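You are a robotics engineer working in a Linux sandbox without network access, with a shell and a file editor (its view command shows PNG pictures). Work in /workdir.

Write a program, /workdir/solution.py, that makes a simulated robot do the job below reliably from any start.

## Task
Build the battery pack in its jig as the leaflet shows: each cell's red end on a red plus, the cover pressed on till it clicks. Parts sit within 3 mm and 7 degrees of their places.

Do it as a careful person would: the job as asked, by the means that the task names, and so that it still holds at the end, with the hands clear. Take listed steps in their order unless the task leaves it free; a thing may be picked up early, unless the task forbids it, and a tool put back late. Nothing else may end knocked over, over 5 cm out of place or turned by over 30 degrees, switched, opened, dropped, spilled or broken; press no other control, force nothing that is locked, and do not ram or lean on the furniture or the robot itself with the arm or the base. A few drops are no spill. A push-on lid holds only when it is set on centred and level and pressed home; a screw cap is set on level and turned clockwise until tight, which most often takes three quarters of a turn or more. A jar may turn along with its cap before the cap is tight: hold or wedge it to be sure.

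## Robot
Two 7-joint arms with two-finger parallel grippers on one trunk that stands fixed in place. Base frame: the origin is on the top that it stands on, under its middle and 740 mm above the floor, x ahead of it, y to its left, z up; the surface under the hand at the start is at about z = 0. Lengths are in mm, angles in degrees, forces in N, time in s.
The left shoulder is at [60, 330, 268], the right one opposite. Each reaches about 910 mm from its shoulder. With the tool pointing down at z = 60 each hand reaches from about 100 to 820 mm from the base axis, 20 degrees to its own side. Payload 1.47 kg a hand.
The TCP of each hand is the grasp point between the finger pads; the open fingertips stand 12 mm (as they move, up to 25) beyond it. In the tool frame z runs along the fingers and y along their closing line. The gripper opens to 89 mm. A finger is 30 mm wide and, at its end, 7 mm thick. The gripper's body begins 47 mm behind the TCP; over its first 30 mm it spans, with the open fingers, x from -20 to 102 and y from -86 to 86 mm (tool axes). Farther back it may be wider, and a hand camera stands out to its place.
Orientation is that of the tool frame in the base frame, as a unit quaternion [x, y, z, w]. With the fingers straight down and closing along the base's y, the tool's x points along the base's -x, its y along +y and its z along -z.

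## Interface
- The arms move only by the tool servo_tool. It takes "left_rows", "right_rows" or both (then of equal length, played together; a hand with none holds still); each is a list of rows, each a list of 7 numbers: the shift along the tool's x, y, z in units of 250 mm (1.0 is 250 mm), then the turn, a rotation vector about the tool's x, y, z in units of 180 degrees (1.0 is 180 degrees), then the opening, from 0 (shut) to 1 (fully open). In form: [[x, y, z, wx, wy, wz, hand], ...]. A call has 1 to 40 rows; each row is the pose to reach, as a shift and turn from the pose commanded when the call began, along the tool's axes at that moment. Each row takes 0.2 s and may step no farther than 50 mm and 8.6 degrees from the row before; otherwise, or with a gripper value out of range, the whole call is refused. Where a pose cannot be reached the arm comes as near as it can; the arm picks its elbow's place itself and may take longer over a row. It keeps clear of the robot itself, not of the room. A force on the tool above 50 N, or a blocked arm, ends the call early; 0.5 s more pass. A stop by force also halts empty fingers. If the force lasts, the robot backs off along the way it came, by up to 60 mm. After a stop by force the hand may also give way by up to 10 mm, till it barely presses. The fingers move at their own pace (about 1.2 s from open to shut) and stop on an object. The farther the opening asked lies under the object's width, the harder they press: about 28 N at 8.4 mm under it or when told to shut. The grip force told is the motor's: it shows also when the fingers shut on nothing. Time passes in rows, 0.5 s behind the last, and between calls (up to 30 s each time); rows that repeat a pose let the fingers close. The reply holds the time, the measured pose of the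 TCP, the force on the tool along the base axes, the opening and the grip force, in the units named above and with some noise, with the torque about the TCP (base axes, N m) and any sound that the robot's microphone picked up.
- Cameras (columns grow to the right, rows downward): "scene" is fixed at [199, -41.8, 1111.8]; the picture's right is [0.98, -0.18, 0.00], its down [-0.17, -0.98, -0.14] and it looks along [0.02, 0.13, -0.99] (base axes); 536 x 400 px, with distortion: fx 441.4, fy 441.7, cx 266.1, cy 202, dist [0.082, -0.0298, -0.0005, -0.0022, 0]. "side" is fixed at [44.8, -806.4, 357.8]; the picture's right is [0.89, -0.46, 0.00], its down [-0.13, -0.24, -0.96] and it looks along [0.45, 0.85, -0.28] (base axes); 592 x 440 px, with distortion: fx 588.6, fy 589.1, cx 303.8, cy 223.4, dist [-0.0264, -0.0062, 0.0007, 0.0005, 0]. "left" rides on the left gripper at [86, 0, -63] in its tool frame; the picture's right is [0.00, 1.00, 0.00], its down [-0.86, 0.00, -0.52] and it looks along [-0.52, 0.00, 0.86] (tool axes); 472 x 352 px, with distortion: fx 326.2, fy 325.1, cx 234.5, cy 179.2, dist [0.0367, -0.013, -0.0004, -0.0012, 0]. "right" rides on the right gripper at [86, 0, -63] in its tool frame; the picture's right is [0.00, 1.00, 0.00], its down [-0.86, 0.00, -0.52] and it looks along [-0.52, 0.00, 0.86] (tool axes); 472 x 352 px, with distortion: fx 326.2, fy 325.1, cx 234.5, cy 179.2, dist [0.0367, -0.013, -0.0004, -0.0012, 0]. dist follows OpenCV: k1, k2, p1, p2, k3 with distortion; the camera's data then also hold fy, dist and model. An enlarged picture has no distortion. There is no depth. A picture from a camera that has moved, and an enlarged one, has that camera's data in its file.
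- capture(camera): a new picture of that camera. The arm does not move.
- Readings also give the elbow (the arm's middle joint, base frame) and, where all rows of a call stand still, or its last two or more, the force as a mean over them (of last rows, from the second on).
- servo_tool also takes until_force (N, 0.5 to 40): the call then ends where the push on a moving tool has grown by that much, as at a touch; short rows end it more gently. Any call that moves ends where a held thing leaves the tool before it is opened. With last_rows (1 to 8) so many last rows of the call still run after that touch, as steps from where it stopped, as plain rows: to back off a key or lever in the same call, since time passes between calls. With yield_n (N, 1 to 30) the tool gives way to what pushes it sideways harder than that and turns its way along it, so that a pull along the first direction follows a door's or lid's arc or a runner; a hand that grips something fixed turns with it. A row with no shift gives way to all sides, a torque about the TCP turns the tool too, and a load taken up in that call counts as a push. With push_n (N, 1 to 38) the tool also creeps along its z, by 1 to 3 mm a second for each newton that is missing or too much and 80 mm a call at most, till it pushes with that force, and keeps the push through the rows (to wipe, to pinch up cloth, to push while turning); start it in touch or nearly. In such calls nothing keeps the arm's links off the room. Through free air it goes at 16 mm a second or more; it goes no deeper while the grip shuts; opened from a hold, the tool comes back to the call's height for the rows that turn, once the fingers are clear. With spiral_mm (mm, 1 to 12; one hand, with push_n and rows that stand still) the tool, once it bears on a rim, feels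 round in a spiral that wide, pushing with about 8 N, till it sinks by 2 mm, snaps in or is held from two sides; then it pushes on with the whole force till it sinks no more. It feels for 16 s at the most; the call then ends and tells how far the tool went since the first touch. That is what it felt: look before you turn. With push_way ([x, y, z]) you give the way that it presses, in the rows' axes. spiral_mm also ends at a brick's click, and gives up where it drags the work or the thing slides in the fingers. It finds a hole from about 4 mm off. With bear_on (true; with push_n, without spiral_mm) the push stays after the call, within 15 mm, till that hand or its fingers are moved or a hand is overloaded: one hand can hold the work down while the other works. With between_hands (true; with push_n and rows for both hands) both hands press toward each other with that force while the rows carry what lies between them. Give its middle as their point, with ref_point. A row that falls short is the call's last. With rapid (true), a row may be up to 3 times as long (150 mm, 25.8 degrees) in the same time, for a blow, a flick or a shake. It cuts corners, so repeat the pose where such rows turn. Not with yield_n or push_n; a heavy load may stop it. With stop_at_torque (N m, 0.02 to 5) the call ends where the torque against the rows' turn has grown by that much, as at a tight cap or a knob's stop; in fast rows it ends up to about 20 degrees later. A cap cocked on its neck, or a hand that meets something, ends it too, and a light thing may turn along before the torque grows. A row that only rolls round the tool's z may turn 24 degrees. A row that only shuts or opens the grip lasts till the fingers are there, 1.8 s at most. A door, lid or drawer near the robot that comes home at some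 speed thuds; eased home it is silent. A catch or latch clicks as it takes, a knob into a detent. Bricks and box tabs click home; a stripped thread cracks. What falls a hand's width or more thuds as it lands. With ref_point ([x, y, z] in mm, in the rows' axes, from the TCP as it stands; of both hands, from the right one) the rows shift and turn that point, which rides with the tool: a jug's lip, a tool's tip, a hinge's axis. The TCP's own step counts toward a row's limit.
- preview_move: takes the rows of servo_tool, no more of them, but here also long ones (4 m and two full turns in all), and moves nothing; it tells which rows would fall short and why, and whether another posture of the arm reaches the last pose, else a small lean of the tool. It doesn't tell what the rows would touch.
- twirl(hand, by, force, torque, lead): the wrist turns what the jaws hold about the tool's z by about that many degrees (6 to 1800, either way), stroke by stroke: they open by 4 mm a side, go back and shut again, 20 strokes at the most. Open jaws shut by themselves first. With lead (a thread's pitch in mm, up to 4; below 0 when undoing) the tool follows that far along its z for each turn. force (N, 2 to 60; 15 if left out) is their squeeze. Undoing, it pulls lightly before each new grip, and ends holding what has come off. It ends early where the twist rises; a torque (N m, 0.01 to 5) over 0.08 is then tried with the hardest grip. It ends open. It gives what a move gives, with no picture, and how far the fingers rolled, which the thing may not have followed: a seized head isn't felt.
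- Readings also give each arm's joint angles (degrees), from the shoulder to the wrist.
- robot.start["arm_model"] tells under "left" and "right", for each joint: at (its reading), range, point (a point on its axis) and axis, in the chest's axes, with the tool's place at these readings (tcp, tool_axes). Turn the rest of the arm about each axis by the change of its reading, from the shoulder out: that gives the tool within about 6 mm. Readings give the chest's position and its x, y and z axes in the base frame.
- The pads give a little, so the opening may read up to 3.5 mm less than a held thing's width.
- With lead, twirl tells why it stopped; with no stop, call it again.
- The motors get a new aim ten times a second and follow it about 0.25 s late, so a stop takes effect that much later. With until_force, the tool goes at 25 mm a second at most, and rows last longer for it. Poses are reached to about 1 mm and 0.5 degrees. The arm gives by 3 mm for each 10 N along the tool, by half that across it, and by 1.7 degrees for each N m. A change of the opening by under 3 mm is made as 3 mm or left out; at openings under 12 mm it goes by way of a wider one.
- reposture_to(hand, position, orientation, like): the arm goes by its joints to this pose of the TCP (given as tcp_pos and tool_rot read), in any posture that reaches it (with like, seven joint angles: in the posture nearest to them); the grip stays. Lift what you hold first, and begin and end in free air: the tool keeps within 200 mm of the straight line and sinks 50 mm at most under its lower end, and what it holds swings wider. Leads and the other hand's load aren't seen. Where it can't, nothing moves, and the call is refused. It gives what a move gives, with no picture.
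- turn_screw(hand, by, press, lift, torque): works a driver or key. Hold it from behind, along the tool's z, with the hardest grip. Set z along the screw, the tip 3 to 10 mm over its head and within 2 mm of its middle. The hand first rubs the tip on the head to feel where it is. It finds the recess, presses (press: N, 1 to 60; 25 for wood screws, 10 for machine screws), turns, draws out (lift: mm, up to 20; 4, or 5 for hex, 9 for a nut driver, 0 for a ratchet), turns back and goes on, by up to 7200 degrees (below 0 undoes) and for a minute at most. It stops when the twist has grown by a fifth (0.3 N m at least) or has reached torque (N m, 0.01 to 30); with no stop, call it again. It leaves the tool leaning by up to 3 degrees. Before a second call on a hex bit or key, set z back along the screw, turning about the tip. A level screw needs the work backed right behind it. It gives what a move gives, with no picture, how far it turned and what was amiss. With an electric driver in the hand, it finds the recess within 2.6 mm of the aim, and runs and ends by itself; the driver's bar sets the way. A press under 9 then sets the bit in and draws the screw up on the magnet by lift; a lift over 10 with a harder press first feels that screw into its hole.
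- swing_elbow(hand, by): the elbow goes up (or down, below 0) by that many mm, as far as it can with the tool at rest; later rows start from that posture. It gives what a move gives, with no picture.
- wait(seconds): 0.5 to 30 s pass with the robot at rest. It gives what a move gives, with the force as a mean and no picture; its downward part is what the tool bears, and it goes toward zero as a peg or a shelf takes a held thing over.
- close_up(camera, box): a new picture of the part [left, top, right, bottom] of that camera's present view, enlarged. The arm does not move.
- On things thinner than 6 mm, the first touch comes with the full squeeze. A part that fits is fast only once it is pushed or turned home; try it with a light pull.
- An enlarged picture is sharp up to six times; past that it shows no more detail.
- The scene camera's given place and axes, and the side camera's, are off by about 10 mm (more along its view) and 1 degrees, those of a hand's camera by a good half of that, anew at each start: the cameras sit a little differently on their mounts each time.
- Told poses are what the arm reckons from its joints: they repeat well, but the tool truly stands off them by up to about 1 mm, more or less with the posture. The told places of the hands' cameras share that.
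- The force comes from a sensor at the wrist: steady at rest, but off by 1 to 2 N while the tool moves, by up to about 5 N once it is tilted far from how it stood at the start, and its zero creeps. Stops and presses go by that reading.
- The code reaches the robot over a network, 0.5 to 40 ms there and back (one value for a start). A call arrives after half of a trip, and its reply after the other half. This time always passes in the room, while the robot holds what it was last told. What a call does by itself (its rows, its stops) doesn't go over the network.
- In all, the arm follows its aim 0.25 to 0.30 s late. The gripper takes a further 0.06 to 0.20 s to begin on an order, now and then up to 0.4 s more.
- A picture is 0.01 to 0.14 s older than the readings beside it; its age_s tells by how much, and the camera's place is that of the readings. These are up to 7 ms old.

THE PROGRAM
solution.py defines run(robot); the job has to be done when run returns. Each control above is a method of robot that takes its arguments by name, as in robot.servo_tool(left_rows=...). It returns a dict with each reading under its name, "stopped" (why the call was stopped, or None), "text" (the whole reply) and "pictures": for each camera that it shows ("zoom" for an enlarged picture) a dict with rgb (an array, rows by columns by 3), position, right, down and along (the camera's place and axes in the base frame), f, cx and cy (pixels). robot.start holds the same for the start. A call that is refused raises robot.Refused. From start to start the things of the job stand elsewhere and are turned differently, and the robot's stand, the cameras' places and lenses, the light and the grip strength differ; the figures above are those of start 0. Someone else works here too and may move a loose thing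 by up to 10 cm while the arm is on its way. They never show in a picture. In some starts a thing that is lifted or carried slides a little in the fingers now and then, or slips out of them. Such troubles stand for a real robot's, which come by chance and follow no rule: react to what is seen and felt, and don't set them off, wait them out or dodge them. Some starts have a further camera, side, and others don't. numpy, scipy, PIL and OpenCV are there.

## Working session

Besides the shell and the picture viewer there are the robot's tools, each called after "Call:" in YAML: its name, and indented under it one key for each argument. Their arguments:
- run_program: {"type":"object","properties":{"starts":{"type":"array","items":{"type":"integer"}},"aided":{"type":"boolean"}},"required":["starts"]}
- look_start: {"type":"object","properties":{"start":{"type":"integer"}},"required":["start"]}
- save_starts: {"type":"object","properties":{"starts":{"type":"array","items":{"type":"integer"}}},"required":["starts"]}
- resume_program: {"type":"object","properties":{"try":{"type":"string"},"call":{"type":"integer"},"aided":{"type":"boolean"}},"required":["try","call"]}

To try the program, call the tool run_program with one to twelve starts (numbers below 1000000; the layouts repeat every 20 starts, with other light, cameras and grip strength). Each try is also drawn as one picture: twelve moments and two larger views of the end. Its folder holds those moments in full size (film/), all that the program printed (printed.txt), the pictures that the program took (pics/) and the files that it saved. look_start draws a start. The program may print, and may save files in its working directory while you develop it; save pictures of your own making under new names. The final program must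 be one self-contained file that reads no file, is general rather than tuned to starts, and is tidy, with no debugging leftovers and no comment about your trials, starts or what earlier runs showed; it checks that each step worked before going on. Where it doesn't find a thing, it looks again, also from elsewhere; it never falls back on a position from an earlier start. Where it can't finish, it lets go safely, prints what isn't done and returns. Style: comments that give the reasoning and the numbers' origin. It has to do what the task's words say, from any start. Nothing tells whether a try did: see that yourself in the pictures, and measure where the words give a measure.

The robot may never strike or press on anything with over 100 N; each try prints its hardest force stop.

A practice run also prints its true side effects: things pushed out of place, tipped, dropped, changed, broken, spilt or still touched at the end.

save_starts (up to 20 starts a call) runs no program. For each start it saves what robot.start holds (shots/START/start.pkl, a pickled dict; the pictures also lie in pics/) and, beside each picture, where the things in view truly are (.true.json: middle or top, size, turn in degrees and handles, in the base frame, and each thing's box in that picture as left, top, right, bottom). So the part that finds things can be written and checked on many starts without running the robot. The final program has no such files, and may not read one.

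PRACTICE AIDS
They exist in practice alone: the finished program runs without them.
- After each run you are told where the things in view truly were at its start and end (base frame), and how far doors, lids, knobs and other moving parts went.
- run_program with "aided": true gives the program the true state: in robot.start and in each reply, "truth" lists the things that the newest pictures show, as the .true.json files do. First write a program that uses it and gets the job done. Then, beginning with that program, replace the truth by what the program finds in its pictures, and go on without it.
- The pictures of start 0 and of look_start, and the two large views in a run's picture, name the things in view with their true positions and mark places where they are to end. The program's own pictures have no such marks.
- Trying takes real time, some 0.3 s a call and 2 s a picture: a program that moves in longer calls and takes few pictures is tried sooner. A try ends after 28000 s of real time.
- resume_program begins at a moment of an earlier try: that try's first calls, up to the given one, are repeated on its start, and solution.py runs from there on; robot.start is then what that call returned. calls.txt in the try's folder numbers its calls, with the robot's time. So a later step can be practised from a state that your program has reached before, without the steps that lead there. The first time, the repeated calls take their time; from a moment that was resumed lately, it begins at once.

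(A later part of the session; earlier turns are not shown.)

```bash
cd /workdir && sed -n 900,1320p solution.py
```

```text
        # The right arm's column, the left one with its arm on top, their flanges, and the mast.
        posts = [(*shoulders[0][:2], 55, 280), (*shoulders[1][:2], 55, 600)]
        posts += [(*shoulder[:2], 75, 16) for shoulder in shoulders] + [(x, 0, 35, 280) for x in (-40, 0, 40)]
        self.body = np.array([(x + radius * math.cos(a), y + radius * math.sin(a), z)
                              for x, y, radius, top in posts for a in np.arange(0, 6.2, .3) for z in range(0, top, 15)])
        self.tall = self.body
        self.covered = np.zeros((0, 3))      # the ground that no picture shows as bare bench
        self.level = BUTTON.high[2] + 6      # moves stay over the highest part on the bench

    def map_ground(self, views):
        """Finds the ground that no picture shows as bench, and gives the leaflets: where some
        picture shows paper on that ground, its straight near edge is a leaflet's foot."""
        cells = np.stack(np.meshgrid(np.arange(150, 900, 5), np.arange(-900, 700, 5), [0]), axis=-1)[:, :, 0]
        ground = cells.reshape(-1, 3)
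        paper, bench = np.zeros((2, len(ground)), bool)
        for view in views:
            white = cv2.morphologyEx(np.uint8(view.colour('white') > .5), cv2.MORPH_CLOSE, np.ones((5, 5)))
            sheets = np.zeros(white.shape, bool)
            for blob, middle, area in view.blobs(white, 0):
                if area > 6000 and all(np.linalg.norm((middle - s)[:2]) > 200 for s in self.shoulders):
                    sheets |= blob
            shown = view.shows(ground)
            u, v = np.round(view.project(ground[shown])).astype(int).T
            paper[shown] |= sheets[v, u]
            bench[shown] |= cv2.erode(view.colour('bench'), np.ones((3, 3)))[v, u] > .8
        stainless = cv2.morphologyEx(np.uint8(~bench).reshape(cells.shape[:2]), cv2.MORPH_OPEN, np.ones((3, 3)))
        self.covered = cells[stainless > 0]
        mask = cv2.morphologyEx(np.uint8(paper & ~bench).reshape(cells.shape[:2]), cv2.MORPH_CLOSE, np.ones((7, 7)))
        count, labels = cv2.connectedComponents(mask)
        leaflets = []
        for label in range(1, count):
            covered = cells[labels == label]
            depths = {yaw: covered @ rot('z', yaw)[:, 0] for yaw in range(-30, 31)}
            yaw = max(depths, key=lambda yaw: (depths[yaw] < depths[yaw].min() + 12).sum())
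            foot = covered[depths[yaw] < depths[yaw].min() + 12] @ rot('z', yaw)
            if len(covered) > 400 and np.ptp(foot[:, 1]) > 60:
                # The easel is 195 mm deep and 265 mm high; its sheet leans back by 20 degrees.
                near, left, right = foot[:, 0].min(), foot[:, 1].max(), foot[:, 1].min()
                wedge = np.vstack([lattice((near + .3 * z, right, z), (near + 195, left, z), 14)
                                   for z in range(0, 281, 14)])
                skin = (wedge[:, 0] < near + .3 * wedge[:, 2] + 1) | np.isin(wedge[:, 1], (left, right))
                leaflets.append(wedge[skin | (wedge[:, 2] == 280)] @ rot('z', yaw).T)
        self.tall = np.vstack([self.body, *leaflets])
        return leaflets

    def postures(self, tool):
        """Unlike postures that reach a pose, with their costs, best first: off the joints'
        limits, in one upright plane (the told pose then errs alike each time), elbow high.
        The wrist is never flipped, since that swings the hand far out."""
        kinematics = self.arm.kinematics

        def cost(joints):
            return (np.maximum(20 - kinematics.margins(joints), 0).sum() * 3 + .2 * abs(joints[2])
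                    + .3 * abs(joints[4]) - .2 * kinematics.forward(joints)[1][2]
                    + .05 * abs(joints - self.arm.joints).sum())

        best = []
        for joints in sorted((q for q in kinematics.postures(tool) if abs(q[4]) < 90), key=cost):
            if all(abs(joints - other).max() > 25 for _, other in best):
                best.append((cost(joints), joints))
        return best[:3]

    def above(self, tool, boxes):
        """The pose over this one at which the hand can travel."""
        return raised(tool, max(0, self.level + 3 - lowest(tool, boxes)))

    def way_clear(self, joints, boxes):
        """Whether the hand stays high and off the tall things along a line in joint space."""
        count = 4 + int(abs(joints - self.arm.joints).max() / 6)
        tools = [self.arm.kinematics.forward(q)[0] for q in np.linspace(self.arm.joints, joints, count)]
        heights = [lowest(tool, boxes) for tool in tools]
        if min(heights) < min(self.level, heights[0] - 1):
            return False
        gaps = [gap(self.tall, tool, boxes) for tool in tools]
        return min(gaps) >= min(20, gaps[0] - 1, gaps[-1] - 1) and gaps[-1] > 3

    def swing(self, joints):
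        """Goes to a posture; in three legs where the robot finds the swing too wide for one."""
        if self.arm.held_width and not self.arm.glide(joints):
            return False
        return self.arm.jump(joints) or all(
            self.arm.jump(leg) for leg in np.linspace(self.arm.joints, joints, 4)[1:])

    def travel(self, goal, load=(), onward=None):
        """Takes the tool to a pose, as low as the way allows, and in a posture from which it
        can go straight on to onward.  load holds the boxes of what is carried."""
        arm = self.arm
        boxes = hand_boxes(arm.opening) + list(load)
        dead_ends = []
        for lift in (0, 15, 40, 100, 200):
            rise = goal[2, 3] + lift - arm.aim[2, 3]
            for _, joints in self.postures(raised(goal, lift)):
                if any(abs(joints - other).max() < 25 for other in dead_ends):
                    continue
                if lift and rise > 5 and not self.way_clear(joints, boxes):
                    arm.line(raised(arm.aim, rise))
                    rise = 0
                if self.way_clear(joints, boxes) and self.swing(joints):
                    if (not lift or arm.can_reach(goal) and arm.line(goal)) and (
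                            onward is None or arm.can_reach(onward)):
                        return True
                    dead_ends.append(joints)
                    if len(dead_ends) == 2:
                        return False
        return False


# ------------------------------------------------------------------------ grips and steps

# What a grip is good for: putting the part in, putting it down the usual way up for a grip
# that does, or merely shifting it to where it can be stood up.
SEAT, STAND, SHIFT = range(3)
STEEPEST = -.45      # the tool's z has to point down this much: at a lean of 63 degrees the hand meets the bench

# The tool pose is in the part's frame; where the fingers are obstructed, it may be up to play higher.
Grip = namedtuple('Grip', 'use width tool play cost')


def usual(width, tips, yaws, play, cost=0, leans=(0,)):
    """Grips from above, with the point between the fingertips given in the part's frame."""
    return [Grip(SEAT, width, pose(tips, downward(yaw, lean)) @ pose((0, 0, -tip_reach(width))), play, cost + abs(lean))
            for yaw in yaws for lean in leans]


ALONG, ACROSS = (0, 180), (90, -90)      # headings at which the pads close along a part's y and x
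GRIPS = {
    CELL: usual(65, (0, 0, -1), ALONG, 7, leans=(0, -20, 20, -40))       # by the ends: its neighbours leave no room;
    + usual(65, (9, 0, -1), ALONG, 7, 30) + usual(65, (-9, 0, -1), ALONG, 7, 30),      # off centre where one touches it
    STRIP: usual(2.4, (0, 0, 20.5), ALONG, 3),                           # by the tab
    BOARD: usual(34, (23.5, 0, 5), ALONG, 3) + usual(30, (23.5, 0, 5), ACROSS, 3, 20),      # by the connector
    BUTTON: usual(12, (0, 0, 30), ACROSS, 6) + usual(26, (0, 0, 30), ALONG, 6, 40),
    COVER: usual(46.4, (0, 0, 32), ALONG, 3),                            # by the rail
}

# Opposite faces by which a part can be taken however it lies: their distance, the part's axis
# across them, and the middle and half sizes of the patch midway between them.
PINCHES = {
    CELL: [(65, 1, (0, 0, 0), (6, 0, 6))] + [(18.6, 0, (0, y, -1.5), (0, 14, 1.5)) for y in (0, -16, 16)],
    STRIP: [(2.4, 1, (0, 0, 26), (13, 0, 6)), (26, 0, (0, 0, 27), (0, 1.2, 5)), (32, 2, (0, 0, 16), (12, 1.2, 0))]
    + [(2.4, 1, (x, 0, 13), (15, 0, 6)) for x in (-33, 33)] + [(19, 2, (x, 0, 9.5), (18, 1.2, 0)) for x in (-33, 33)],
    BOARD: [(34, 1, (23.5, 0, 9), (15, 0, 4)), (30, 0, (23.5, 0, 9), (0, 17, 4))]
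    + [(56, 1, (x, 0, 1), (20, 0, 1)) for x in (-30, 0)],
    BUTTON: [(12, 0, (0, 0, z), (0, 13, 9)) for z in (33, 20)] + [(26, 1, (0, 0, z), (6, 0, 9)) for z in (33, 20)]
    + [(46, 2, (0, 0, 23), (3, 10, 0))],
    COVER: [(46.4, 1, (x, 0, 38), (18, 0, 4)) for x in (0, -22, 36)],
}


def withdrawn(tool, way):
    """A tool pose that far up, as steeply as the faces of the pads allow."""
    return pose(way * unit(np.array([0, 0, 1]) - tool[2, 1] * tool[:3, 1])) @ tool


def spare_grips(part, place):
    """Grips for a part that lies badly: at any lean, and with the pads' corners too, which reach
    the edges of a strip that lies flat.  The play leaves 4 mm2 of each face between the pads;
    the more there is and the nearer to the part's middle, the less it will swivel."""
    for width, axis, middle, half in PINCHES[part]:
        closing, tip = place[:3, axis], tip_reach(width)
        if abs(closing[2]) > .75:
            continue
        face = carried(place, lattice(np.subtract(middle, half), np.add(middle, half), .7))
        down = unit(closing * closing[2] - (0, 0, 1))
        for side, lean, offset in itertools.product((closing, -closing), (0, -15, 15, -30, 30, -45, -60), (0, -12, 12)):
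            turn = np.c_[np.cross(side, down), side, down] @ rot('y', -lean)
            tool = pose(carried(place, middle), turn) @ pose((offset, 0, 6 - tip))
            x, _, z = carried(inverse(tool), face).T
            # How far the hand may be withdrawn before each point leaves the pads, by their end or their side.
            way = -turn.T @ down
            play = np.minimum((tip - z) / -way[2], (15 + x * np.sign(way[0])) / (abs(way[0]) + 1e-9))
            # Eight points make 4 mm2; the pads' boxes are 1 mm wider than the pads.
            play = np.sort(np.where(abs(x) < 15, play, 0))[-8] - .5 + abs(way[0])
            own = inverse(place) @ tool
            lever = np.linalg.norm(np.delete(middle - part.middle, axis))
            yield Grip(STAND if own[2, 2] < STEEPEST else SHIFT, width, own, play, abs(lean) + abs(offset) + lever / 2)


def around(cloud, place):
    """The points that a hand working at this place might meet, beside it or above."""
    return cloud[np.linalg.norm(cloud - place[:3, 3], axis=1) < np.where(cloud[:, 2] < 60, 200, 380)]


def least_lift(cloud, tool, boxes):
    """How far a hand has to be withdrawn from a pose so that, coming from 60 mm above it, it
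    meets neither these points nor the bench."""
    way = (withdrawn(tool, 1) - tool)[:3, 3]
    points, lift = carried(inverse(tool), cloud), -lowest(tool, boxes) / way[2]
    for low, high in boxes:
        level = points[(points[:, 1] > low[1]) & (points[:, 1] < high[1])]      # the way is square to the tool's y
        hits = (level - np.array([[low], [high]])) / (way @ tool[:3, :3] + 1e-9)
        enter, leave = hits.min(axis=0).max(axis=1), hits.max(axis=0).min(axis=1)
        lift = max(lift, leave[(enter < leave) & (enter < 60)].max(initial=0))
    return lift


# How a part goes in: from how high it starts, under which height it is surely within its
# guides, and the spacing along and across the shell at which a missed seat is felt for.
Entry = namedtuple('Entry', 'lead inside spacing')
ENTRIES = {CELL: Entry(22, 3, (3, .9)), STRIP: Entry(22, 7.5, (2.5, .9)), BOARD: Entry(16, 3, (1.1, 1.1)),
           BUTTON: Entry(26, 10, (1.2, 1.2)), COVER: Entry(42, 5, (1.5, 1.5))}
SEARCH = [(0, 0), (0, 1), (0, -1), (1, 0), (-1, 0), (1, 1), (-1, -1), (1, -1), (-1, 1),
          (2, 0), (-2, 0), (0, 2), (0, -2)]

# A step's seat is in the shell's frame; filled is the height up to which the pack hides it.
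Step = namedtuple('Step', 'name part seat filled')


def cell_step(bay):
    turn = rot('z', 180 * (bay % 2))      # a cell's y points to its red end
    return Step(f'the cell in bay {bay + 1}', CELL, pose((BAYS[bay], 0, FLOOR + 9.3), turn), 19.5)


# The leaflet's panels 2 to 7; within a panel the order is free.
PANELS = [[cell_step(bay) for bay in (0, 2, 4)],
          [cell_step(bay) for bay in (1, 3)],
          [Step(f'the {side} contact strip', STRIP, pose((BAYS[2], y, FLOOR)), 27)
           for side, y in (('far', 36.4), ('near', -36.4))],
          [Step('the circuit board', BOARD, pose((BAYS[2], 0, 30.5)), 27)],
          [Step('the release button', BUTTON, pose((-61, 0, FLOOR)), 32.5)],
          [Step('the cover', COVER, pose((0, 0, 18)), 0)]]


# ------------------------------------------------------------------------------ looking

# x, y and pitch of the tool for pictures of the whole bench, from above the leaflet's top.
VIEWPOINTS = [(270, -350, -25), (330, -350, 10), (270, -110, -25), (300, 0, 15), (270, 150, -25)]
VIEW_HEIGHT = 380

# Heading, height and sideways shift of the tool for pictures of the shell.  Turning about the
# shell cannot tell a turned shell from a turned camera; the shifted pairs do.
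FAR_STATIONS = [(90, 290, 0), (0, 190, 0), (-90, 190, 0), (180, 240, 0)]
NEAR_STATIONS = [(180, 75, 0), (90, 75, 0), (90, 130, 60), (90, 130, -60),
                 (0, 130, 50), (0, 130, -50), (0, 75, 0), (-90, 75, 0)]

Sighting = namedtuple('Sighting', 'score part place')


class Bench:
    """What the pictures have shown: the shell, the parts in it and those that lie about."""

    def __init__(self, arm, eye, room):
        self.arm, self.eye, self.room = arm, eye, room
        self.shell = None
        self.loose = []
        self.holders = []      # points of the rack and the stand
        self.balked = []       # poses from which a part could not be taken

    def overviews(self, yaw):
        self.arm.set_opening(FULL_OPENING)
        points = VIEWPOINTS if self.arm.tool[1, 3] < -100 else VIEWPOINTS[::-1]
        return [self.eye.look() for x, y, pitch in points
                if self.room.travel(pose((x, y, VIEW_HEIGHT), downward(yaw, pitch)))]

    def survey(self, yaw):
        """Finds the leaflet, the shell and the parts."""
        self.arm.line(raised(self.arm.aim, VIEW_HEIGHT - self.arm.aim[2, 3]))
        views = self.overviews(yaw)
        shells = []
        if views:
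            self.eye.balance(views)
            self.room.map_ground(views)
            shells = [shell for view in views if (shell := find_shell(view)) is not None]
        if not shells:
            raise Trouble('the shell was not found')
        self.measure_jig(shells[0])
        self.eye.leaflets = self.room.map_ground(views)      # again, now that the camera is known
        self.note(views)
        self.holders = [carried(raised(place, -place[2, 3]), HOLDERS[part]) for score, part, place in self.loose
                        if part in HOLDERS and score > .42 and slant(place) < 5]

    def measure_jig(self, shell):
        """Pictures from afar settle the camera's tilt; those from nearby, taken once that is known,
        settle where the parts have to go."""
        views = []
        for stations in (FAR_STATIONS, NEAR_STATIONS):
            for yaw, height, aside in stations:
                over = shell @ pose((BAYS[2], 0, height), downward(yaw))
                back = .4 * (height - 75)      # the camera looks aslant
                if self.room.travel(over @ pose((back, aside, 0))):
                    views.append(self.eye.look(carried(shell, MARKS), 32))
            shell, scatter = calibrate(self.eye, views, shell)
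        if scatter > 1:      # more than the arm's stated error accounts for
            raise Trouble('the pictures of the shell disagree')
        self.shell = shell

    def is_packed(self, part, place):
        """Whether about half of a part's bulk would lie where a packed one of its kind is."""
        overlaps = (carried(inverse(seat) @ place, part.bulk) for kind, seat in self.eye.packed if kind is part)
        return any(((points > part.low - 4) & (points < part.high + 4)).all(axis=1).mean() > .45 for points in overlaps)

    def on_pack(self, part, place):
        """Whether any of a part lies over the shell."""
        return (abs(carried(inverse(self.shell) @ place, part.bulk)[:, :2]) < (78, 45)).all(axis=1).any()

    def note(self, views):
        """Lists the loose parts.  Of two sightings in one place the better stands, and neither
        a cell's red end nor a red square of the shell is taken for the button."""
        kinds = [step.part for panel in PANELS for step in panel]
        seen = [Sighting(score, part, place) for part in GRIPS
                if kinds.count(part) > sum(kind is part for kind, _ in self.eye.packed)
                for view in views for score, place in sightings(part, view)
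                if score > .33 and not self.is_packed(part, place)]
        rim, self.loose = carried(self.shell, RIM), []
        for new in sorted(seen, key=lambda entry: (entry.part is BUTTON, -entry.score)):
            rivals = [(carried(old.place, old.part.box), 3 if old.part is new.part else 15) for old in self.loose
                      if old.part is new.part or (old.part, new.part) == (CELL, BUTTON)]
            if new.part is BUTTON and len(self.eye.packed) < kinds.index(BUTTON):
                rivals.append((rim, 0))
            if not any(covers(box, carried(new.place, new.part.middle), margin) for box, margin in rivals):
                self.loose.append(new)

    def search(self, yaw):
        """Looks over the whole bench again, and closely into the jig."""
        views = self.overviews(yaw)
        if self.room.travel(pose(self.shell[:3, 3], downward(yaw, -25)) @ pose((0, 0, -200))):
            views.append(self.eye.look())
        self.note(views)

    def forget(self, part, place):
        own = carried(place, part.box)
        self.loose = [entry for entry in self.loose
                      if entry.part is not part or not covers(own, carried(entry.place, part.middle), 3)]

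    def failures(self, part, place):
        """How often a part could not be taken from here."""
        middle = carried(place, part.middle)
        return sum(np.linalg.norm(carried(other, part.middle) - middle) < 15 for other in self.balked)

    def find(self, part):
        """The pose of the loose part to take next: one that lies in the jig, since it is in the way,
        or else the nearest of those that have failed least often."""
        def order(place):
            middle = carried(place, part.middle)
            return (not covers(carried(self.shell, RIM), middle), self.failures(part, place),
                    np.linalg.norm(middle - self.shell[:3, 3]))

        for guess in sorted((entry.place for entry in self.loose if entry.part is part), key=order):
            try:
                return self.locate(part, guess)
            except Trouble:
                self.balked.append(guess)
                self.forget(part, guess)
        raise Trouble(f'no loose {part.name} was seen')

    def lookouts(self, part, place):
        """Takes the camera to two poses that show a place aslant.  As seen along the part's
        length they lie 25 degrees apart or more, so that its long edges give its height."""
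        middle, options = carried(place, part.middle), []
        length = place[:3, part.long_axis] * (part is not BUTTON)
        target = carried(self.eye.mount, (0, -12, 225))      # off the fingers, and the cover fits in
        yaw = bearing(length) if length.any() else heading(self.shell)
        yaw += (0, 20, -20)[self.failures(part, place) % 3]      # where it has failed, from other sides
        for turn, pitch in itertools.product((45, 135, 225, 315), (0, -30, 20)):
            tool = pose(middle, downward(yaw + turn, pitch)) @ pose(-target)
            room = gap(self.room.tall, tool, hand_boxes(FULL_OPENING))
            options += [(cost + abs(pitch) + 3 * max(0, 40 - room), tool)
                        for cost, _ in self.room.postures(tool)[:1] if room > 10]
        rays = []
        for _, tool in best_first(options):
            ray = (tool @ self.eye.mount)[:3, 2]
            ray = unit(ray - (ray @ length) * length)
            if len(rays) < 2 and all(ray @ other < .91 for other in rays) and self.room.travel(tool):
                rays.append(ray)
                yield

    def recognise(self, part, views, guess):
        """The score and pose of the loose part that close pictures show at or near a guess.  Where
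        the guess does not suit them well, all that they show of that kind is tried in every tilt."""
        def tried(guesses, thorough):
            if part is BUTTON:      # only a chamfer tells which end of a fallen button is its top
                end_for_end = pose(part.middle, rot('x', 180)) @ pose(-part.middle)
                guesses = guesses + [place @ end_for_end for place in guesses if slant(place) > 45]
            results = [settle(part, views, place, thorough) for place in guesses]
            return [(score - distance(place) / 400, place) for score, place in results
                    if not self.is_packed(part, place)]

        def distance(place):
            return np.linalg.norm(carried(place, part.middle) - carried(guess, part.middle))

        seen = [place for score, place in sightings(part, views[0]) if score > .25]
        near = [place for place in seen if distance(place) < 16 and not alike(part, place, guess, 2, 4)]
        results = tried([guess] + near, False)
        if max((score for score, _ in results), default=0) < .65:
            seen += [place for view in views[1:] for score, place in sightings(part, view) if score > .25]
            results += tried([guess] + sorted(seen, key=distance)[:6], True)
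        return max(results, key=lambda entry: entry[0], default=(0, guess))

    def locate(self, part, guess):
        """The pose of the part that lies at or near a guess, from two close pictures."""
        self.arm.set_opening(FULL_OPENING)
        views = [self.eye.look(carried(guess, part.box), 30) for _ in self.lookouts(part, guess)]
        if not views:
            raise Trouble(f'the camera cannot get near the {part.name}')
        score, place = self.recognise(part, views, guess)
        if score < .28:
            raise Trouble(f'the {part.name} is not where it was expected')
        self.forget(part, place)
        self.loose.insert(0, Sighting(score, part, place))
        return place

    def clutter(self, part, place):
        """Points of all that is on the bench, except the part at this place."""
        own = carried(place, part.box)
        others = [(kind, spot) for score, kind, spot in self.loose
                  if score > .42 and not (kind is part and covers(own, carried(spot, part.middle), 3))]
        return np.vstack([self.room.tall, carried(self.shell, SHELL_BULK), *self.holders]
                         + [carried(spot, kind.bulk) for kind, spot in others + self.eye.packed])


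# ---------------------------------------------------------------------------------- job

class Job:
    def __init__(self, robot):
        self.arm, self.left = Arm(robot, 'right'), Arm(robot, 'left')
        self.eye = Eye(robot, self.arm)
        self.room = Room(self.arm, [self.arm.kinematics.shoulder, self.left.kinematics.shoulder])
        self.bench = Bench(self.arm, self.eye, self.room)
        self.to_do = [step for panel in PANELS for step in panel]
        self.grooves = []      # places in the rack and the stand that parts were taken from
        self.barred = []       # tool poses at which a grip has failed
        self.part = self.grip = self.held = self.origin = None      # the load, and its pose in the tool
```

```bash
cd /workdir && sed -n 1320,1720p solution.py
```

```text
        self.part = self.grip = self.held = self.origin = None      # the load, and its pose in the tool
        # The last two come from sums on a picture that shows nothing of use.
        self.mishaps = Trouble, robot.Refused, ValueError, cv2.error

    # ---- working with the shut fingertips

    def touch(self, tool, force, depth):
        """Brings the shut fingers down at a pose, and up to depth beyond, till they press with that
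        force.  False if the pose is out of reach."""
        arm = self.arm
        arm.set_opening(0)
        if not self.room.travel(self.room.above(tool, hand_boxes(0)), onward=tool):
            return False
        if arm.line(raised(tool, 8), 10, until=5):
            arm.line(raised(tool, -depth), 1, until=force)
        return True

    def press_down(self, part, place):
        """Presses with 10 N on the high end of a strip or the button that has caught in its seat."""
        length = place[:3, part.long_axis]
        spot = (carried(place, part.middle) + 10 * np.sign(length[2]) * length) * (1, 1, 0)
        yaws = ALONG if part is STRIP else ACROSS
        tools = [pose(spot, downward(heading(self.bench.shell) + yaw)) for yaw in yaws]
        for tool in sorted(tools, key=self.reach_cost):
            if self.touch(raised(tool, least_lift(carried(place, part.bulk), tool, finger_boxes(0))), 10, 9):
                break
        self.rise()

    def steady_strips(self):
        """A strip has 1.3 mm of play in its slot.  With its foot at the outer wall, a jolt tips it against
        the 9 mm high inner wall, to 8 degrees: more than the task allows.  With its foot at the inner wall,
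        the 14 mm high outer one holds it within 5.  A light outward push on the tab levers the foot there."""
        arm, shell = self.arm, self.bench.shell
        tools = [shell @ pose((3, 0, 37 + tip_reach(0)), downward(yaw)) for yaw in ACROSS]      # beside the connector
        if not any(self.touch(tool, 3, 0) for tool in sorted(tools, key=self.reach_cost)):
            raise Trouble('the contact strips are out of reach')
        middle, felt = arm.aim, []
        for outward in (shell[:3, 1], -shell[:3, 1]):
            arm.line(pose(outward * 13) @ middle, 5, until=5)
            arm.line(pose(outward * 26) @ middle, .5, until=3)
            felt.append((arm.tool - middle)[:3, 3] @ outward + 15)      # half a finger's width
            arm.line(middle, 3)
        self.rise()
        if abs(np.array(felt) - 37).max() > 2:      # the outer wall at 38.4, less the strip, plus its lean
            raise Trouble('a contact strip was not felt in its slot')

    def shoves(self, part, place):
        """Ways to push a part 32 mm by an edge, each with its cost, its first tool pose and its shift.
        The best end on open ground and go through the part's middle."""
        cloud, own = around(self.bench.clutter(part, place), place), carried(place, part.bulk)
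        for turn in range(0, 360, 30):
            frame = pose(own.mean(axis=0) * (1, 1, 0), rot('z', bearing(place[:3, part.long_axis]) + turn))
            shifts = [pose(frame[:3, 0] * way) for way in range(0, 33, 8)]
            gaps = [np.linalg.norm(points - np.clip(points, part.low, part.high), axis=1)
                    for points in (carried(inverse(shift @ place), cloud) for shift in shifts)]
            snags = [(distances < .5).sum() for distances in gaps]
            if max(snags) > snags[0] + 2:
                continue
            along, across, _ = carried(inverse(frame), own).T
            for aside, back, yaw in itertools.product(np.linspace(across.min(), across.max(), 7), (9, 15), ACROSS):
                rear = along[abs(across - aside) < 17].min()
                tool = frame @ pose((rear - back, aside, tip_reach(0)), downward(yaw))
                lift = max(least_lift(cloud, shift @ tool, hand_boxes(0)) for shift in shifts)
                tool = raised(tool, lift + 2 * (lift > .1))      # on the bench, or clear over what is in the way
                at_first, halfway = (least_lift(own, shift @ tool, finger_boxes(0)) for shift in shifts[:3:2])
                if at_first < .1 and halfway > 1:      # the fingers come down beside the part, and then meet it
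                    yield snags[-1] - gaps[-1].min() + abs(aside) / 5 + 50 * self.failures(tool), tool, shifts[-1]

    def shove(self, part, place):
        """Pushes a fallen part toward open ground.  Raises Trouble if it did, so that it is looked for anew."""
        for _, tool, shift in best_first(self.shoves(part, place)):
            if self.reach_cost(shift @ tool) < np.inf and self.touch(tool, 3, 1.5):
                self.barred.append(tool)
                self.arm.line(shift @ self.arm.aim, 3, until=8)
                self.arm.line(pose(-shift[:3, 3] / 8) @ self.arm.aim)
                raise Trouble(f'the {part.name} had to be pushed clear')

    # ---- taking

    def reach_cost(self, tool):
        """The cost of a tool pose: of the arm's best posture, and of nearness to tall things."""
        cramp = 3 * max(0, 30 - gap(self.room.tall, tool, hand_boxes(40)))
        return min((cost + cramp for cost, _ in self.room.postures(tool)), default=np.inf)

    def failures(self, tool):
        """How often the hand has worked in vain at about this pose."""
        return sum(np.less(apart(tool, other), (8, 20)).all() for other in self.barred)

    def grips_for(self, part, place, use):
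        """The grips of one use that fit the part where it lies, best first, each with its cost and
        with how much higher than planned it has to be taken."""
        cloud, own = around(self.bench.clutter(part, place), place), carried(place, part.bulk)
        fitting = []
        for grip in GRIPS[part] if use == SEAT else spare_grips(part, place):
            tool = place @ grip.tool
            if grip.use == use and tool[2, 2] < STEEPEST:
                # The fingers open 10 mm wider than the part, and must not shut on a neighbour as well.
                lift = max(least_lift(points, tool, hand_boxes(grip.width + 11.5) + finger_boxes(grip.width + shut))
                           for points, shut in ((own, 3), (cloud, -4)))
                failures = self.failures(withdrawn(tool, lift))
                if lift < grip.play and failures < 2:
                    fitting.append((grip.cost + 60 / (1 + grip.play - lift) + 200 * failures, grip, lift))
        options = ((cost + self.reach_cost(withdrawn(place @ grip.tool, lift)), grip, lift)
                   for cost, grip, lift in best_first(fitting))
        return best_first(itertools.islice((option for option in options if option[0] < np.inf), 16))

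    def approach(self, part, place):
        """Takes the open hand over a part, for the best grip that leads on.  Gives that grip and its lift.
        A fallen part is pushed clear where there is none, or where three have failed."""
        fallen = slant(place) > 5 or covers(carried(self.bench.shell, RIM), carried(place, part.middle), 20)
        if fallen and self.bench.failures(part, place) % 4 == 0:
            self.shove(part, place)
        for use in (SEAT, STAND, SHIFT):
            for _, grip, lift in self.grips_for(part, place, use):
                tool = withdrawn(place @ grip.tool, lift)
                if use == SEAT or any(self.better_spots(part, place, grip, inverse(tool) @ place)):
                    self.arm.set_opening(grip.width + 10)
                    if self.room.travel(self.room.above(tool, hand_boxes(grip.width + 10)), onward=tool):
                        return grip, lift
        if fallen:
            self.shove(part, place)
        self.barred.clear()
        raise Trouble(f'the {part.name} lies out of reach')

    def take(self, part, place, sure):
        """Grips a part and lifts it.  False if a last look finds it gone from a place that is not sure."""
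        arm = self.arm
        if part in HOLDERS and abs(place[2, 3] - part.rests[0][2, 3]) < .2 and not any(
                alike(part, place, groove, 8, 181) for _, groove in self.grooves):
            self.grooves.append((part, place))
        grip, lift = self.approach(part, place)
        tool = withdrawn(place @ grip.tool, lift)
        # A look from just above also takes out what the told pose errs in this posture.
        hover = max(12, carried(place, part.box)[:, 2].max() + 8 - lowest(tool, finger_boxes(grip.width + 10)))
        self.barred.append(tool)      # until it has worked
        if not arm.line(withdrawn(tool, hover), 15, until=8):
            raise Trouble(f'the hand was stopped above the {part.name}')
        view = self.eye.look(carried(place, part.box), 15)
        fine, support = fit(part, [view], place, (1.5, 1.5, .05, .05, .05, 3), reaches=(3, 3, 2, 1.2, 1.2))
        if support < .4:
            if not sure:
                self.barred.pop()
                self.rise()
                return False
            fine = place
        tool = fine @ inverse(place) @ tool
        arm.line(withdrawn(tool, hover - 4))
        arm.line(withdrawn(tool, 5), 3, until=5)
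        arm.line(withdrawn(tool, -min(lift, 2.5)), 1, until=3)      # a shallow grip goes as deep as it can
        if self.height_over(tool) > 2.5:
            raise Trouble(f'the fingers met something on their way to the {part.name}')
        arm.set_opening(grip.width - 10)
        arm.rest()
        if not max(grip.width - 3.5, 1.2) < arm.opening < grip.width + 1.5:
            arm.set_opening(grip.width + 10)
            raise Trouble(f'the fingers did not close on the {part.name}')
        self.barred.pop()
        arm.held_width = arm.opening
        self.part, self.grip, self.origin, self.held = part, grip, fine, inverse(arm.tool) @ fine
        self.bench.forget(part, fine)
        self.measure_load((.5, 1, .1, 1, .05, 2))      # closing pads centre and square it
        if part is CELL and grip.width > 60:      # held by its ends, it can go in with the hand upright
            axis = self.held[:3, 1]
            across = unit(np.cross(axis, (0, 0, -1)))
            self.held[:3, :3] = np.c_[across, axis, np.cross(across, axis)]
        arm.line(raised(arm.aim, 24), 6)
        self.rise()
        return True

    def load(self):
        return [bounds(carried(self.held, self.part.box))]

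    def boxes(self):
        return hand_boxes(self.arm.opening) + self.load()

    def rise(self):
        """Lifts the hand and its load to where they can travel."""
        boxes = self.boxes() if self.arm.held_width else hand_boxes(0)
        self.arm.line(self.room.above(self.arm.aim, boxes), 15)

    def measure_load(self, spread):
        """Corrects the load's pose in the tool by a picture; spread is along and about the tool's axes."""
        view = self.eye.look(carried(self.arm.tool @ self.held, self.part.box), 10)
        pads = view.tool @ pose((0, 0, tip_reach(self.arm.opening) - 4))
        place, support = fit(self.part, [view], view.tool @ self.held, spread, pads, reaches=(4, 3, 2, 1.2, 1.2))
        if support > .45:
            self.held = inverse(view.tool) @ place

    # ---- placing

    def put(self, seat, lowest_tip=0.0):
        """Carries the load to a seat and lowers it in, feeling round where it is blocked.
        Where the fingertips may not go that low, it stops short.  True if it is in."""
        arm, entry = self.arm, ENTRIES[self.part]
        tool = seat @ inverse(self.held)
        if not (self.room.travel(self.room.above(tool, self.boxes()), self.load(), raised(tool, entry.lead))
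                and arm.line(raised(tool, entry.lead), 12, until=8)):
            return False
        # It may have slid between the pads.  Only a broad face shows its depth and pitch.
        broad = self.part in (BOARD, COVER) or self.grip.use != SEAT
        self.measure_load((2, .3, 2 if broad else .05, .2, 4 if broad else .05, .2))
        tool = seat @ inverse(self.held)
        short = max(0, lowest_tip - lowest(tool, finger_boxes(self.grip.width))) if lowest_tip else 0
        height = entry.lead - 2
        bare = carried(seat, self.part.box)[:, 2].min() < 1      # on bare bench any touch will do
        inside = entry.lead if bare else entry.inside
        for shift in SEARCH:
            aim = pose(self.bench.shell[:3, :3] @ (*np.multiply(shift, entry.spacing), 0)) @ tool
            arm.line(raised(arm.aim, max(0, height - self.height_over(tool))))
            arm.line(raised(aim, height), 2, until=8)
            free = arm.line(raised(aim, short or -4), 1, until=3 if short or self.grip.use != SEAT else 5)
            if free or not short and self.height_over(tool) < inside:
                if not short and self.height_over(tool) > 1:      # a push levels it in the pads
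                    arm.line(raised(aim, -4), 1, until=10)
                return True
            height = self.height_over(tool) + 3
        return False

    def height_over(self, tool):
        return self.arm.tool[2, 3] - tool[2, 3]

    def release(self):
        arm = self.arm
        arm.set_opening(self.grip.width + 5)
        arm.rest()
        arm.line(withdrawn(arm.aim, 24), 8)
        self.rise()

    def spots(self, part, origin, held, upright):
        """Places to put a part down, the usual way up or else on its side, the nearest first.  On
        bare bench a cell would roll and an upright strip topple, so they go into a groove."""
        if part is CELL or part is STRIP and upright:
            slots = [(STRIP, self.bench.shell @ step.seat) for step in self.to_do if step.part is STRIP]
            for groove in (groove for kind, groove in slots + self.grooves if kind is part):
                yield from (groove @ pose(turn=rot('z', turn)) for turn in (0, 180))
            return
        points = [point for point in lattice((200, -450, 0), (600, 300, 0), 40)
                  if 290 < np.linalg.norm((point - self.room.shoulders[0])[:2]) < 560]
        points.sort(key=lambda point: np.linalg.norm(point - origin[:3, 3]))
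        for rest in part.rests[:1] if upright else part.rests[1:]:
            for twin in (twin for twin in twins(part, rest) if (twin @ inverse(held))[2, 2] < STEEPEST):
                footprint = [np.add(bounds(carried(twin, part.box)), ((-20, -20, -9), (20, 20, 9)))]
                grounds = (pose(point, rot('z', yaw)) for point in points for yaw in range(0, 360, 45))
                free = (ground @ twin for ground in grounds if gap(self.room.covered, ground, footprint) > 0)
                yield from itertools.islice(free, 64)

    def better_spots(self, part, origin, grip, held):
        """Those spots that this grip can reach and a better one can take the part from, with their costs."""
        cloud, use = self.bench.clutter(part, origin), STAND if grip.use == SHIFT else SEAT
        for spot in self.spots(part, origin, held, upright=use == SEAT):
            tool = spot @ inverse(held)
            if (tool[2, 2] < STEEPEST and least_lift(cloud, tool, hand_boxes(grip.width + 5)) < 2.5
                    and gap(cloud, raised(spot, 12), [(part.low, part.high)]) > .5      # 12: out of a groove
                    and (reach := self.reach_cost(tool)) < np.inf and (grips := self.grips_for(part, spot, use))):
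                yield reach + grips[0][0], spot

    def set_aside(self):
        """Puts the load down where a better grip can take it, and gives that place."""
        options = list(itertools.islice(self.better_spots(self.part, self.origin, self.grip, self.held), 10))
        for _, spot in best_first(options)[:4]:
            self.rise()
            if self.put(spot):
                self.release()
                self.bench.loose.insert(0, Sighting(.7, self.part, spot))
                return spot
        self.barred.append(self.origin @ inverse(self.held))
        self.put_back()
        raise Trouble(f'no place was found to put the {self.part.name} down')

    def put_back(self):
        """Lets go of the load where it was taken, or failing that where the hand is, once it touches."""
        arm, tool = self.arm, self.origin @ inverse(self.held)
        self.rise()
        self.room.travel(self.room.above(tool, self.boxes()), self.load(), tool)
        arm.line(raised(arm.aim, -lowest(arm.aim, self.boxes())), 2, until=3)
        self.release()

    def press_home(self):
        """Presses harder till the cover clicks.  Push fits take 6 to 30 N; push_n goes up to 38."""
        arm = self.arm
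        for force in (14, 22, 30, 38):
            arm.servo([arm.row(arm.aim)] * 10, push_n=force)
            arm.aim = arm.tool
            if arm.clicked:
                return

    # ---- the steps

    def seat_of(self, steps, place, distance, angle):
        """The step within this distance and angle of whose seat a part lies."""
        shell = self.bench.shell
        return next((step for step in steps if alike(step.part, place, shell @ step.seat, distance, angle)), None)

    def advance(self, steps):
        """Gets one more part into one of these seats."""
        part, bench = steps[0].part, self.bench
        place, sure, pressed, steadied = bench.find(part), False, False, False
        for _ in range(7):
            # Just within the task's 3 mm and 7 degrees.  A strip's lean is set right before the next
            # panel.  The cover is in once it has clicked; the picture only has to show it on the shell.
            limits = {STRIP: (2.7, 10), COVER: (8 * self.arm.clicked, 7)}.get(part, (2.7, 6))
            if step := self.seat_of(steps, place, *limits):
                bench.forget(part, place)
                self.eye.packed.append((part, bench.shell @ step.seat))
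                self.to_do = [other for other in self.to_do if other is not step]
                return
            if part in (STRIP, BUTTON) and not pressed and self.seat_of(steps, place, 6, 12):
                self.press_down(part, place)
                place, pressed = bench.locate(part, place), True
                continue
            if part in (BOARD, BUTTON, COVER) and not steadied and not bench.on_pack(part, place):
                self.steady_strips()
                steadied = True
            bench.balked.append(place)      # until it is lifted
            taken = self.take(part, place, sure)
            bench.balked.pop()
            if not taken:
                before, place = place, bench.locate(part, place)
                sure = alike(part, before, place, 3, 4)
                continue
            self.arm.clicked = sure = pressed = False
            seats = twins(part, bench.shell @ steps[0].seat)
            seat = min(seats, key=lambda twin: self.reach_cost(twin @ inverse(self.held)))
            # A cover that came off the pack may have knocked the strips, and would then hide them.
            if self.grip.use != SEAT or part is COVER and not steadied:
                place = bench.locate(part, self.set_aside())
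            elif self.put(seat, RIM[0, 2] + 1):
                if part is COVER:
                    self.press_home()
                self.release()
                place, steadied = bench.locate(part, seat), False
            else:
                bench.locate(part, self.set_aside())
                raise Trouble('the way into its seat is blocked')
        raise Trouble('it would not go in')

    def clear(self):
        """Empties the hand and lifts it over everything."""
        arm = self.arm
        if arm.held_width:
            self.set_aside()
        arm.line(withdrawn(arm.aim, 15), 5)
        self.rise()

    def make_room(self):
        """Stands the left arm upright, out of the right one's way."""
        self.left.jump(np.r_[0, -10, 0, 35, 0, 120, self.left.joints[6]])

    def build(self):
        """Works through the panels.  After any trouble the bench is looked over afresh, each time
        from another side; a panel is given up after twelve."""
        for panel in PANELS:
            troubles, stale = 0, False
            if panel[0].part is BUTTON:      # it stands higher in the pack
                self.room.level += FLOOR
            while steps := [step for step in self.to_do if any(step is other for other in panel)]:
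                try:
                    yaw = (0, 0, 40, -40)[troubles % 4]
                    if self.bench.shell is None:
                        self.bench.survey(yaw)
                    self.eye.jig = carried(self.bench.shell, RIM), panel[0].filled
                    if stale:
                        self.clear()
                        self.arm.rest(2)      # what fell may still be rolling
                        self.bench.search(yaw)
                        stale = False
                    self.advance(steps)
                except self.mishaps as trouble:
                    print(f'{steps[0].name}: {trouble}')
                    troubles, stale = troubles + 1, True
                    if troubles > 12:
                        return

    def let_go(self):
        """After giving up, puts down whatever is still held."""
        if self.arm.held_width:
            self.put_back()

    def leave(self):
        """Takes the fingertips a hand's width over the pack."""
        self.arm.line(raised(self.arm.aim, max(0, 160 - self.arm.aim[2, 3])))


def run(robot):
    job = Job(robot)
    for stage in (job.make_room, job.build, job.let_go, job.leave):
        try:
            stage()
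        except job.mishaps as trouble:
            print(trouble)
    if job.to_do:
        print('Not done:', ', '.join(step.name for step in job.to_do))
    else:
        print('The pack is built and its cover has clicked.')
```

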